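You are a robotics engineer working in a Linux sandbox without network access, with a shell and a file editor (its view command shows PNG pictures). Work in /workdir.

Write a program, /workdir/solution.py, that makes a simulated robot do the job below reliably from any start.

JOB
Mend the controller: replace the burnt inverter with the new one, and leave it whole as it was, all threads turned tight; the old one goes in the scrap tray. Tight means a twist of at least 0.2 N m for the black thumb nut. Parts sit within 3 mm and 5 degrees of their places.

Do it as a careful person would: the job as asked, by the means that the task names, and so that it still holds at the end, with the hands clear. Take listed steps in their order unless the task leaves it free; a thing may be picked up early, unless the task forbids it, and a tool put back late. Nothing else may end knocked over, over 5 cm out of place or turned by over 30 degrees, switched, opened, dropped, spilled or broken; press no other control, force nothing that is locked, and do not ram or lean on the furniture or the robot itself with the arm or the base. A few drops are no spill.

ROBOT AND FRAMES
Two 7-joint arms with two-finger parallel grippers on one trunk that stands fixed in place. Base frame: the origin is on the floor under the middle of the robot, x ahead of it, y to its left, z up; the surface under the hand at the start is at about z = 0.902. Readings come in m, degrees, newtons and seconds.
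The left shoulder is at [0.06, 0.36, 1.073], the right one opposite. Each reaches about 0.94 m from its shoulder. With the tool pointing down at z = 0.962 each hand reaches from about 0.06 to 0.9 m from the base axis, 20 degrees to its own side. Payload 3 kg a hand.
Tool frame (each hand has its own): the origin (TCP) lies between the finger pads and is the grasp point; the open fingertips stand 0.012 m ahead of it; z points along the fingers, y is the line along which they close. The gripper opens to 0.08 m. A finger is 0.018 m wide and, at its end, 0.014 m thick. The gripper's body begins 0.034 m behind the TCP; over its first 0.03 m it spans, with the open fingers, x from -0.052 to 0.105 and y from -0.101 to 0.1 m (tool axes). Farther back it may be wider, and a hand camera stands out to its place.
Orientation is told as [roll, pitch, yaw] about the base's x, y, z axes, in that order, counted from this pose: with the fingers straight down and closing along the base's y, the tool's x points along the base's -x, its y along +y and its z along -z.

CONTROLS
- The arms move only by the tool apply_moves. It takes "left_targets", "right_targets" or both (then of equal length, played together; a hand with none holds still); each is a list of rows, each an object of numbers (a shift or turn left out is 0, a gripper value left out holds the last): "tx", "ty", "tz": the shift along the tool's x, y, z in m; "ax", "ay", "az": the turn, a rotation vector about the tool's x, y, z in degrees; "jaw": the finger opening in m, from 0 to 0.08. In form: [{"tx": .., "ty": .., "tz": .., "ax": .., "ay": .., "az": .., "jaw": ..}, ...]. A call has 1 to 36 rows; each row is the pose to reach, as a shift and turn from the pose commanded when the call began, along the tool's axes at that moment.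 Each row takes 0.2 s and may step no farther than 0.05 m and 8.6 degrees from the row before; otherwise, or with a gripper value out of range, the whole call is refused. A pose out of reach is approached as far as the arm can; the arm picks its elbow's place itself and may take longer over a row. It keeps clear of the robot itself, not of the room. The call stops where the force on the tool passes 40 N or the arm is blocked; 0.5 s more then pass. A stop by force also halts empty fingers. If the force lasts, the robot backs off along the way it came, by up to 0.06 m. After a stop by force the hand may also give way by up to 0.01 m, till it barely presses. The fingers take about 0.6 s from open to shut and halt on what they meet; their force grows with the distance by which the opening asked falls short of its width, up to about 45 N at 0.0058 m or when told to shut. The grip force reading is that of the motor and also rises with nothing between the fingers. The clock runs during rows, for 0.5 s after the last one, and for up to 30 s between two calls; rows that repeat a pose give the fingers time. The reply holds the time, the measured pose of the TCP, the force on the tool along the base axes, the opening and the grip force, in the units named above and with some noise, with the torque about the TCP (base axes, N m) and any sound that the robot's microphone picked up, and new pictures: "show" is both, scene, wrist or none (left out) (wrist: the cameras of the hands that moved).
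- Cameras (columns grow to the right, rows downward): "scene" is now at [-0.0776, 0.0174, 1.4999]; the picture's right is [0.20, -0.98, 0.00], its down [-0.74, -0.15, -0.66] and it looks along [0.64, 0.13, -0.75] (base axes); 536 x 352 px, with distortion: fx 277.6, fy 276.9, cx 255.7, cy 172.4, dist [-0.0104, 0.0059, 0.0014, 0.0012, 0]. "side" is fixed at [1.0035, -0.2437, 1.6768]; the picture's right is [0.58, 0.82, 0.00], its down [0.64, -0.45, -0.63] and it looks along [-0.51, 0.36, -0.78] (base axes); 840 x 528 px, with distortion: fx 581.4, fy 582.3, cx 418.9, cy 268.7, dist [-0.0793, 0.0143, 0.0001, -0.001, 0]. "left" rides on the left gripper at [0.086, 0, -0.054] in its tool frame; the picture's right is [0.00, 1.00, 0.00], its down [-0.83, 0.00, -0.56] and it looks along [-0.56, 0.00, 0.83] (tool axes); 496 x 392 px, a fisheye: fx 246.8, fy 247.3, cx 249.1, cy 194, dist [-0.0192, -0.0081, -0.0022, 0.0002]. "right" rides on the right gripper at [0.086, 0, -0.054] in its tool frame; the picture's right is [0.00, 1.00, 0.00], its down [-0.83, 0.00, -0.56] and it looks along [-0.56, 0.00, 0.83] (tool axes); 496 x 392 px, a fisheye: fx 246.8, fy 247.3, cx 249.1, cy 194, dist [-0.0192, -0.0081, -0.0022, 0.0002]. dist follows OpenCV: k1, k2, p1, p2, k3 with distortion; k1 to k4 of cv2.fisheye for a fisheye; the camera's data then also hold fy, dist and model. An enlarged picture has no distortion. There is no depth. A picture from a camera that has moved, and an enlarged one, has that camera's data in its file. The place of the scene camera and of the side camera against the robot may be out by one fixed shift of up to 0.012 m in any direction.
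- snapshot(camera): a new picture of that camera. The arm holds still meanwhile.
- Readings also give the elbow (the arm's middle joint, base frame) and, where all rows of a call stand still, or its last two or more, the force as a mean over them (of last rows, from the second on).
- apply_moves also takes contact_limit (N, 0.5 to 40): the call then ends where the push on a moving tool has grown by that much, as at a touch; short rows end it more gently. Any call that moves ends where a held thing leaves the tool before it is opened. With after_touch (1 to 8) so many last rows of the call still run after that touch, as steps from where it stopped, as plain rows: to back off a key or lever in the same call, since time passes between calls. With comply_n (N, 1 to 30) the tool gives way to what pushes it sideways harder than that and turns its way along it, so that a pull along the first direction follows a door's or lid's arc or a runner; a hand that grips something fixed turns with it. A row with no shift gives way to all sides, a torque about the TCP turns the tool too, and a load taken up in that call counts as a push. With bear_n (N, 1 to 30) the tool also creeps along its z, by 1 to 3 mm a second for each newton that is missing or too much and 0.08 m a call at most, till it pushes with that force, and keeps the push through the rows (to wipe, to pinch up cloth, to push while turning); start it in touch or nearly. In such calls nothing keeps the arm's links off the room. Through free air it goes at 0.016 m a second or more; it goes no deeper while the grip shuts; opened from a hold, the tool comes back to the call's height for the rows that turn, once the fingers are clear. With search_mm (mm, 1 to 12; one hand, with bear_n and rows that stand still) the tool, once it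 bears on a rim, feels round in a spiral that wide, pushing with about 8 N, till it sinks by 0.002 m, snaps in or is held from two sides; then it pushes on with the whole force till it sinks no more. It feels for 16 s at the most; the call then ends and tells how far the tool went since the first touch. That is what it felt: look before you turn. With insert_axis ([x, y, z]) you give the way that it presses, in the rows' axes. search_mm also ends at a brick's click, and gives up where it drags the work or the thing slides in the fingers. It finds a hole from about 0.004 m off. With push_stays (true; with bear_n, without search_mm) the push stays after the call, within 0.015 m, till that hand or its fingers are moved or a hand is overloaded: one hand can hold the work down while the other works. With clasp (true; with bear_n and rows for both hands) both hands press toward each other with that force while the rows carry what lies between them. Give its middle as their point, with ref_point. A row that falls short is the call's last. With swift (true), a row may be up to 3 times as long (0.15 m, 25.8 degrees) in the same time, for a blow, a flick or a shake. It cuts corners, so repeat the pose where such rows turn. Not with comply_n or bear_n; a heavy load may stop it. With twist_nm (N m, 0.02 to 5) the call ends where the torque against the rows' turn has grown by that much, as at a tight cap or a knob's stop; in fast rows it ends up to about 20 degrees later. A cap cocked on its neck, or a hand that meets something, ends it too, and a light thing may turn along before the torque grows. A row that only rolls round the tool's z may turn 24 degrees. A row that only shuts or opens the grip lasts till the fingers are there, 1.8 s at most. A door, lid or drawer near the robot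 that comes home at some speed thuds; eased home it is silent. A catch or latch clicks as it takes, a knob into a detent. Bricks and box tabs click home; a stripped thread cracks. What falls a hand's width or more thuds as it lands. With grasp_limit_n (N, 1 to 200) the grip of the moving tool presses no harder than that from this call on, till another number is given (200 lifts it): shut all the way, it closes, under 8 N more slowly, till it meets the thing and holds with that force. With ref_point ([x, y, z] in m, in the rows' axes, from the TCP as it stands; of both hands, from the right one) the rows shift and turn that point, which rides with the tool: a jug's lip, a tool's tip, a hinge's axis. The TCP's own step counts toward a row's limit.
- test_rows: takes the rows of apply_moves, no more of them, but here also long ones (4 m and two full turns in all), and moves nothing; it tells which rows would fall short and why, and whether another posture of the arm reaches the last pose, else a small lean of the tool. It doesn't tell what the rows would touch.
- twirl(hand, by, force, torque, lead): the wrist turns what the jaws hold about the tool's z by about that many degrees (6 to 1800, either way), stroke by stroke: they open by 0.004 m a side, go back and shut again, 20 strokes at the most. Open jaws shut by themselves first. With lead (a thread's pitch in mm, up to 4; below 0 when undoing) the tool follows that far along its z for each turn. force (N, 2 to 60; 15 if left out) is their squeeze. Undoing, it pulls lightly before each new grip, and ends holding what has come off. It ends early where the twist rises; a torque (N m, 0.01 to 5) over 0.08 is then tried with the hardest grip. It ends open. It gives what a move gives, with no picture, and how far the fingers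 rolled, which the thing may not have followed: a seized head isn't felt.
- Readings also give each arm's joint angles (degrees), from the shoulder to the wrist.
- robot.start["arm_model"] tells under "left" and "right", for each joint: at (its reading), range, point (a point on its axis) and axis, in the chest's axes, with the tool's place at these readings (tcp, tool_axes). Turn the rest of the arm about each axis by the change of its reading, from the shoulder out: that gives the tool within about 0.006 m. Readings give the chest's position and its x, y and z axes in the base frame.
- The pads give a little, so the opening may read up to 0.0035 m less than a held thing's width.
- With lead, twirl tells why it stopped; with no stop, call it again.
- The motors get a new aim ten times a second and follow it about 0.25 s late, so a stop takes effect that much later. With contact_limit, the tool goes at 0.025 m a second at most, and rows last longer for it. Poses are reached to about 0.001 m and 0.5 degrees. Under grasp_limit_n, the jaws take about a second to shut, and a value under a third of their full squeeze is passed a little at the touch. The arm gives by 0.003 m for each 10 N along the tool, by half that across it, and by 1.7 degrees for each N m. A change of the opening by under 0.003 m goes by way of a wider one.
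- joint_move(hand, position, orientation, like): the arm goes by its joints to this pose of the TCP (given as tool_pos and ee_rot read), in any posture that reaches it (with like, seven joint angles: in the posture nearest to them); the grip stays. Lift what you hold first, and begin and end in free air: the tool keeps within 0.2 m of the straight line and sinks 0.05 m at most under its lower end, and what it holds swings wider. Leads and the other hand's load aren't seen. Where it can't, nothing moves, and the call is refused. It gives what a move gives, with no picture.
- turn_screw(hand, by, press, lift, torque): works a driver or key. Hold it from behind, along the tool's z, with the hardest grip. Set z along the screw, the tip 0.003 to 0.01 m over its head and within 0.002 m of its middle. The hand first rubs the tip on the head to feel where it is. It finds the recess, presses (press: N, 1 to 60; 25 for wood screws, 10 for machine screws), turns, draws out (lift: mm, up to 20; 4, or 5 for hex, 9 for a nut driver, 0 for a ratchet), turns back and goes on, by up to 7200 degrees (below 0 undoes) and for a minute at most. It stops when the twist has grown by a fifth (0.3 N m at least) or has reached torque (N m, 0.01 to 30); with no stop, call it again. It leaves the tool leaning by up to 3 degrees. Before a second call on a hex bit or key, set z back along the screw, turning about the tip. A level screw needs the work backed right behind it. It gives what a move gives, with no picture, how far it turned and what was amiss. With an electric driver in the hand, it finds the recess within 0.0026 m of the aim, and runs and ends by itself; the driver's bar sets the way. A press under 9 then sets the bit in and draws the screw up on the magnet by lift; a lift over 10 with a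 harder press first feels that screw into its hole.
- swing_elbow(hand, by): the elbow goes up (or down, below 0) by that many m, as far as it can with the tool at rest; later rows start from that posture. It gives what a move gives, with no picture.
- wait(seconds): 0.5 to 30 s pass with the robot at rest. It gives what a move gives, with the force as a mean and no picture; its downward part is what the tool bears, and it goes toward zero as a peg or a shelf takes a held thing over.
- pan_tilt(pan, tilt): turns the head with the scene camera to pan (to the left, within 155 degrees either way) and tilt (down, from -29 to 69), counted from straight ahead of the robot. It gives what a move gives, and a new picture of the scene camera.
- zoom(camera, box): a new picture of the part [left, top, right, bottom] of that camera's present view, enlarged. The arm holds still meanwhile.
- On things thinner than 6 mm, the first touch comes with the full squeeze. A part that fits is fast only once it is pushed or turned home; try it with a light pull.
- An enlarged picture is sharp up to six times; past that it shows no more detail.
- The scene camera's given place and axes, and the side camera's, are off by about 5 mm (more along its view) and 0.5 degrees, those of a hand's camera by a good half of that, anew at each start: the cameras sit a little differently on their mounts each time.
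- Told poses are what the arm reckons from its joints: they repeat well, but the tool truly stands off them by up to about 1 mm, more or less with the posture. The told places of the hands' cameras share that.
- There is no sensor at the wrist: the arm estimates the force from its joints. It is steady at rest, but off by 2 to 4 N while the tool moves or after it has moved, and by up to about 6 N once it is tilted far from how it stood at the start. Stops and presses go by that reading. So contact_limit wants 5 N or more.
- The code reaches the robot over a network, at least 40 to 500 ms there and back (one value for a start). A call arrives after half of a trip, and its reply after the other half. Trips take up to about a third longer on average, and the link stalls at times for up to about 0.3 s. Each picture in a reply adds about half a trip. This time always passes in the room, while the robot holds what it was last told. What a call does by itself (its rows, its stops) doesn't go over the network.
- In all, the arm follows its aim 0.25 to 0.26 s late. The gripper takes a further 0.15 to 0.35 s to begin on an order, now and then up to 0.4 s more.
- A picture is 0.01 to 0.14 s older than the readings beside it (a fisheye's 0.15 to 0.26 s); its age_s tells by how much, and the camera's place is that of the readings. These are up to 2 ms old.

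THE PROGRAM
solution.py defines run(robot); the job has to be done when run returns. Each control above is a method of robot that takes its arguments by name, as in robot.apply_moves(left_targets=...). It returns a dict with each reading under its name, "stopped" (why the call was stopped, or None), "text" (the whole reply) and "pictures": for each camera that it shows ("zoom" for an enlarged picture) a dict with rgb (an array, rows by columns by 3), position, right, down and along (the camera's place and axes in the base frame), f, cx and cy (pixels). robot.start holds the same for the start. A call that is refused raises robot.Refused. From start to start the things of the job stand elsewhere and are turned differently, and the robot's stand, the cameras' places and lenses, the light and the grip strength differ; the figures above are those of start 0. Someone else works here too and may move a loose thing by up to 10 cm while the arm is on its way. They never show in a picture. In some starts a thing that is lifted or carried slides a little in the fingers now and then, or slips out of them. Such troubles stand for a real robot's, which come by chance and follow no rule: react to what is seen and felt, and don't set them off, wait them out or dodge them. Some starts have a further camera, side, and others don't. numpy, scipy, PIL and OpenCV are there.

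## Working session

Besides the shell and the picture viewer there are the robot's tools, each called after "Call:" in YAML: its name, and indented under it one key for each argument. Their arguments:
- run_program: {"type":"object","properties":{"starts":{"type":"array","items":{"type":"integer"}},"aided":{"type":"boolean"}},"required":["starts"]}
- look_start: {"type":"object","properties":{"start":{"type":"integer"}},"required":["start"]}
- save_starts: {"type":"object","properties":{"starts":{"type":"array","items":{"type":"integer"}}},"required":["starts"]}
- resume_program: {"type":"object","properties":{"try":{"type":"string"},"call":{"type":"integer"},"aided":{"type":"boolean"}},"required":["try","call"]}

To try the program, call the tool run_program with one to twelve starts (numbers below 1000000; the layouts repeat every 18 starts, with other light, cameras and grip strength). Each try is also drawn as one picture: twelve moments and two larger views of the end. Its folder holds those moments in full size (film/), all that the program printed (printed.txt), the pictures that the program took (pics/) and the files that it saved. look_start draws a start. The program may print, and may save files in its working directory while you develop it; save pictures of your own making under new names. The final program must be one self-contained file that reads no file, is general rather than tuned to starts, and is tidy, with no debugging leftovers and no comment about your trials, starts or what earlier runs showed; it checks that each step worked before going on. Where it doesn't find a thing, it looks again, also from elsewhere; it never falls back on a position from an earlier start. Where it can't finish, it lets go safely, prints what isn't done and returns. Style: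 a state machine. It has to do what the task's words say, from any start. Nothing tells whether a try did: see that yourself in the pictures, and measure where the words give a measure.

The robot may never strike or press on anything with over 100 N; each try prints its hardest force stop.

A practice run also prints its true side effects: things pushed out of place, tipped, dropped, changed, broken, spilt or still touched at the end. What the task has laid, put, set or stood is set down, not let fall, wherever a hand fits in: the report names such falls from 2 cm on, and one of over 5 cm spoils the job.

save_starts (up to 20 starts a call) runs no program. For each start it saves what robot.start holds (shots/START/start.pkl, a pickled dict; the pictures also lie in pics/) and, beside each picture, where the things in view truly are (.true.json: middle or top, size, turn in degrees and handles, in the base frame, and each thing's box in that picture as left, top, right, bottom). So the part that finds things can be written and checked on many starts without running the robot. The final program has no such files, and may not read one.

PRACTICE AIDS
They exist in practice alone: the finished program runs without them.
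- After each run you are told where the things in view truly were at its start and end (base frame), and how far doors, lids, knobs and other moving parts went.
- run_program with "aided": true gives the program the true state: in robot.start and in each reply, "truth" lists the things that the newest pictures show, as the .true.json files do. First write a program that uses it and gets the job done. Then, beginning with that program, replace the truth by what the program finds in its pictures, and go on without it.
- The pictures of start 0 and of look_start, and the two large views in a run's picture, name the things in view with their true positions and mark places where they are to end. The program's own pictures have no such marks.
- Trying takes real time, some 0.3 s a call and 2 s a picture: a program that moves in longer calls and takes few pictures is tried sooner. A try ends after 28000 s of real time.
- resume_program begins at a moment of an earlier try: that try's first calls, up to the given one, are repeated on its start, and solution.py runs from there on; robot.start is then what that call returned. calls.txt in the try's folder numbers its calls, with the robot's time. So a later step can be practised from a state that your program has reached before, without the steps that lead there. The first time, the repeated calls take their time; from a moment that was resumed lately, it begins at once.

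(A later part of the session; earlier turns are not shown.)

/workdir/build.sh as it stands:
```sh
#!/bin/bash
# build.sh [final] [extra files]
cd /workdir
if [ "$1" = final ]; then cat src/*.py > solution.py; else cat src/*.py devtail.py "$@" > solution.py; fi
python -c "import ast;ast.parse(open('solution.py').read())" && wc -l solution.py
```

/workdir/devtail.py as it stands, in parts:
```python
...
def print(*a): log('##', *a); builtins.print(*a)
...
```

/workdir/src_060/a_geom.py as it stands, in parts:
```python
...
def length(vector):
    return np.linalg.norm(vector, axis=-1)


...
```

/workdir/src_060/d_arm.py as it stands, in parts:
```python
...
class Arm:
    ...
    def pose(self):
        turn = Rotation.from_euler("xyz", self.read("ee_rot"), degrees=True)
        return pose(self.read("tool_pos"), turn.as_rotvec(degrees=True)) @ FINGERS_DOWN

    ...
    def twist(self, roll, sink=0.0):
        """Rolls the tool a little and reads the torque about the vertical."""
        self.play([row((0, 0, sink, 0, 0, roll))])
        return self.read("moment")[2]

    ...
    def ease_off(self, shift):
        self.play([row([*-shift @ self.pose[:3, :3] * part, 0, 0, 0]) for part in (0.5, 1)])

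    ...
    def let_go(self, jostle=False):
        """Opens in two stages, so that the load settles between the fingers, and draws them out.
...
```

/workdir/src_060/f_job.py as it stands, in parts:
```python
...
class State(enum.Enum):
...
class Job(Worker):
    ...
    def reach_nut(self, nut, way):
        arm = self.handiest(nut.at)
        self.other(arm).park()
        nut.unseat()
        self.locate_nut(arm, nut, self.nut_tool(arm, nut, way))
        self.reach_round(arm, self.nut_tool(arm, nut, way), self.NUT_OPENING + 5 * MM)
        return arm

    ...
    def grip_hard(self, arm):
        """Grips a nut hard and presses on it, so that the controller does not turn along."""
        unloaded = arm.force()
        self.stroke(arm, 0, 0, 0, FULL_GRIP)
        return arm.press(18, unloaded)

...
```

```bash
cd /workdir && cat > brk2.py <<'E'
def prepare(job):
    def test():
        for nut in job.nuts:
            arm=job.reach_nut(nut,1); u=np.mean([arm.twist(r) for r in (-4,4)*3]); p=job.grip_hard(arm); o=[]
            for k in range(24):
                m=arm.twist(-3)
                ts=[t for t in arm.link.readings.get('truth') or [] if t['name']=='black thumb nut']
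                cs=[t['yaw'] for t in arm.link.readings.get('truth') or [] if 'cover' in t['name']]
                o.append('%.2f/%s/%s'%(u-m,ts and int(min(ts,key=lambda t:length(arm.pose[:3,3]-t['centre']))['yaw']),cs and int(cs[0])))
            print(*o); arm.ease_off(p); arm.let_go()
    job.machine[State.FIND]=(job.find_things,State.PUT_BACK); job.machine[State.PUT_BACK]=(test,State.DONE); job.TRIES=1
E
./build.sh reshead.py brk2.py; tail -1 runs/060_start385/calls.txt
```

```text
1958 solution.py
534 1033.3 s apply_moves
```

Call:
resume_program:
  try: "060_start385"
  call: 534
  aided: true

```text
start 385: the program ran to its end; ended at 1118 s after 46 calls; force stops 0; side effects: none; picture: runs/062_start385/film.png
truly, at the start (base frame, m): motor controller base middle [0.756, 0.007, 0.95], turned -93.0 degrees; inverter middle [0.811, 0.153, 0.923], turned -34.0 degrees; blue controller cover middle [0.756, 0.007, 0.953], turned -93.0 degrees; black thumb nut middle [0.759, 0.067, 0.987], turned -93.0 degrees; black thumb nut middle [0.753, -0.053, 0.987], turned -93.0 degrees; scrap top [0.8, -0.193, 0.906], turned 8.0 degrees; scrap tray middle [0.8, -0.193, 0.919], turned 8.0 degrees; parts scale middle [0.748, -0.5, 0.911], turned -90.0 degrees; parts scale tare button middle [0.662, -0.555, 0.921], slid to -0.0 (shut 0.0, open 0.002); spares holder middle [0.75, 0.14, 0.909], turned -90.0 degrees
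truly, at the end (base frame, m): motor controller base middle [0.755, 0.006, 0.95], turned -95.0 degrees; inverter middle [0.753, -0.014, 0.949], turned -95.0 degrees; blue controller cover middle [0.755, 0.006, 0.953], turned -95.0 degrees; black thumb nut middle [0.76, 0.066, 0.987], turned 45.0 degrees; black thumb nut middle [0.749, -0.054, 0.987], turned 14.0 degrees; burnt inverter middle [0.78, -0.196, 0.927], turned -121.0 degrees; scrap top [0.8, -0.193, 0.906], turned 8.0 degrees; parts scale tare button middle [0.662, -0.555, 0.921], slid to -0.0 (shut 0.0, open 0.002); parts scale middle [0.748, -0.5, 0.911], turned -90.0 degrees
truly, parts that move: parts scale tare button slides from 0 (shut) to 2 (open) mm: -0 at the start, -0 to -0 on the way, -0 at the end; left rework bench drawer slides from 0 (shut) to 415 (open) mm: 0 at the start, 0 to 0 on the way, 0 at the end
find the things: not to be seen: new inverter
Not done: find the things; leave the controller in its place
```

```bash
cd /workdir && cp final_060.py solution.py
```

```text
(no output)
```

```bash
cd /workdir && sed -i 's/(job.find_things,State.PUT_BACK)/(lambda:job.survey([job.cover]),State.PUT_BACK)/' brk2.py && ./build.sh reshead.py brk2.py
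```

```text
1958 solution.py
```

Call:
resume_program:
  try: "060_start385"
  call: 534
  aided: true

```text
start 385: the program ran to its end; ended at 1176 s after 126 calls; force stops 0; side effects: none; picture: runs/063_start385/film.png
truly, at the start (base frame, m): motor controller base middle [0.756, 0.007, 0.95], turned -93.0 degrees; inverter middle [0.811, 0.153, 0.923], turned -34.0 degrees; blue controller cover middle [0.756, 0.007, 0.953], turned -93.0 degrees; black thumb nut middle [0.759, 0.067, 0.987], turned -93.0 degrees; black thumb nut middle [0.753, -0.053, 0.987], turned -93.0 degrees; scrap top [0.8, -0.193, 0.906], turned 8.0 degrees; scrap tray middle [0.8, -0.193, 0.919], turned 8.0 degrees; parts scale middle [0.748, -0.5, 0.911], turned -90.0 degrees; parts scale tare button middle [0.662, -0.555, 0.921], slid to -0.0 (shut 0.0, open 0.002); spares holder middle [0.75, 0.14, 0.909], turned -90.0 degrees
truly, at the end (base frame, m): motor controller base middle [0.754, 0.006, 0.95], turned -94.0 degrees; blue controller cover middle [0.755, 0.006, 0.953], turned -94.0 degrees; black thumb nut middle [0.759, 0.066, 0.987], turned 123.0 degrees; black thumb nut middle [0.75, -0.054, 0.987], turned 94.0 degrees; burnt inverter middle [0.78, -0.196, 0.927], turned -121.0 degrees; scrap top [0.8, -0.193, 0.906], turned 8.0 degrees; parts scale tare button middle [0.662, -0.555, 0.921], slid to -0.0 (shut 0.0, open 0.002); parts scale middle [0.748, -0.5, 0.911], turned -90.0 degrees
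truly, parts that move: parts scale tare button slides from 0 (shut) to 2 (open) mm: -0 at the start, -0 to -0 on the way, -0 at the end; left rework bench drawer slides from 0 (shut) to 415 (open) mm: 0 at the start, 0 to 0 on the way, 0 at the end
0.42/49/-95 0.48/52/-95 0.47/55/-95 0.42/58/-95 0.31/61/-95 0.33/64/-95 0.07/67/-95 0.07/70/-95 0.10/74/-95 0.05/77/-95 0.13/80/-95 0.07/85/-95 -0.01/89/-95 -0.05/92/-95 -0.11/95/-95 -0.03/98/-95 0.01/102/-95 0.04/104/-95 -0.01/107/-95 0.04/111/-95 -0.02/114/-95 -0.03/117/-95 -0.01/120/-95 0.03/123/-95
0.46/18/-94 0.57/21/-94 0.41/24/-94 0.12/27/-94 0.42/30/-94 0.40/33/-94 0.27/36/-94 0.24/39/-94 0.10/42/-94 0.10/46/-94 0.14/49/-94 0.18/52/-94 0.10/55/-94 -0.00/58/-94 0.07/62/-94 -0.02/65/-94 -0.08/68/-94 0.04/76/-94 0.06/79/-94 0.09/82/-94 0.04/85/-94 0.03/88/-94 0.08/91/-94 0.02/94/-94
The controller is mended.
```

```bash
cd /workdir && cp final_060.py solution.py
```

```text
(no output)
```

```bash
cd /workdir && cmp solution.py runs/060_start395/solution.py && echo identical && sed -n 1,32p solution.py && tail -4 solution.py && grep -n -E "open\(|pickle|truth|imwrite|print\(" solution.py
```

```text
identical
"""Replaces the burnt inverter of the motor controller.

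The job is a state machine (class Job). Things are found in the hand cameras' pictures by
fitting simple solid models; hand poses are chosen by reach and by clearance.
Lengths are in metres, angles in degrees, and poses are 4 x 4 matrices.
"""
import collections
import contextlib
import enum
import functools
import itertools

import cv2
import numpy as np
from scipy import ndimage
from scipy.spatial import distance
from scipy.spatial.transform import Rotation

MM = 0.001
UP = np.array([0.0, 0.0, 1.0])


class Trouble(Exception):
    """A step did not work; the state machine looks again and retries."""


# ---------------------------------------------------------------- geometry

def pose(at=(0, 0, 0), turn=(0, 0, 0)):
    """Pose from a position and a rotation vector."""
    result = np.eye(4)
    result[:3, :3] = cv2.Rodrigues(np.radians(np.asarray(turn, float)))[0]


def run(robot):
    Job(robot).run()
1400:                print(f"{state.value}: {trouble}")
1412:        print("Not done: " + "; ".join(undone) if undone else "The controller is mended.")
```

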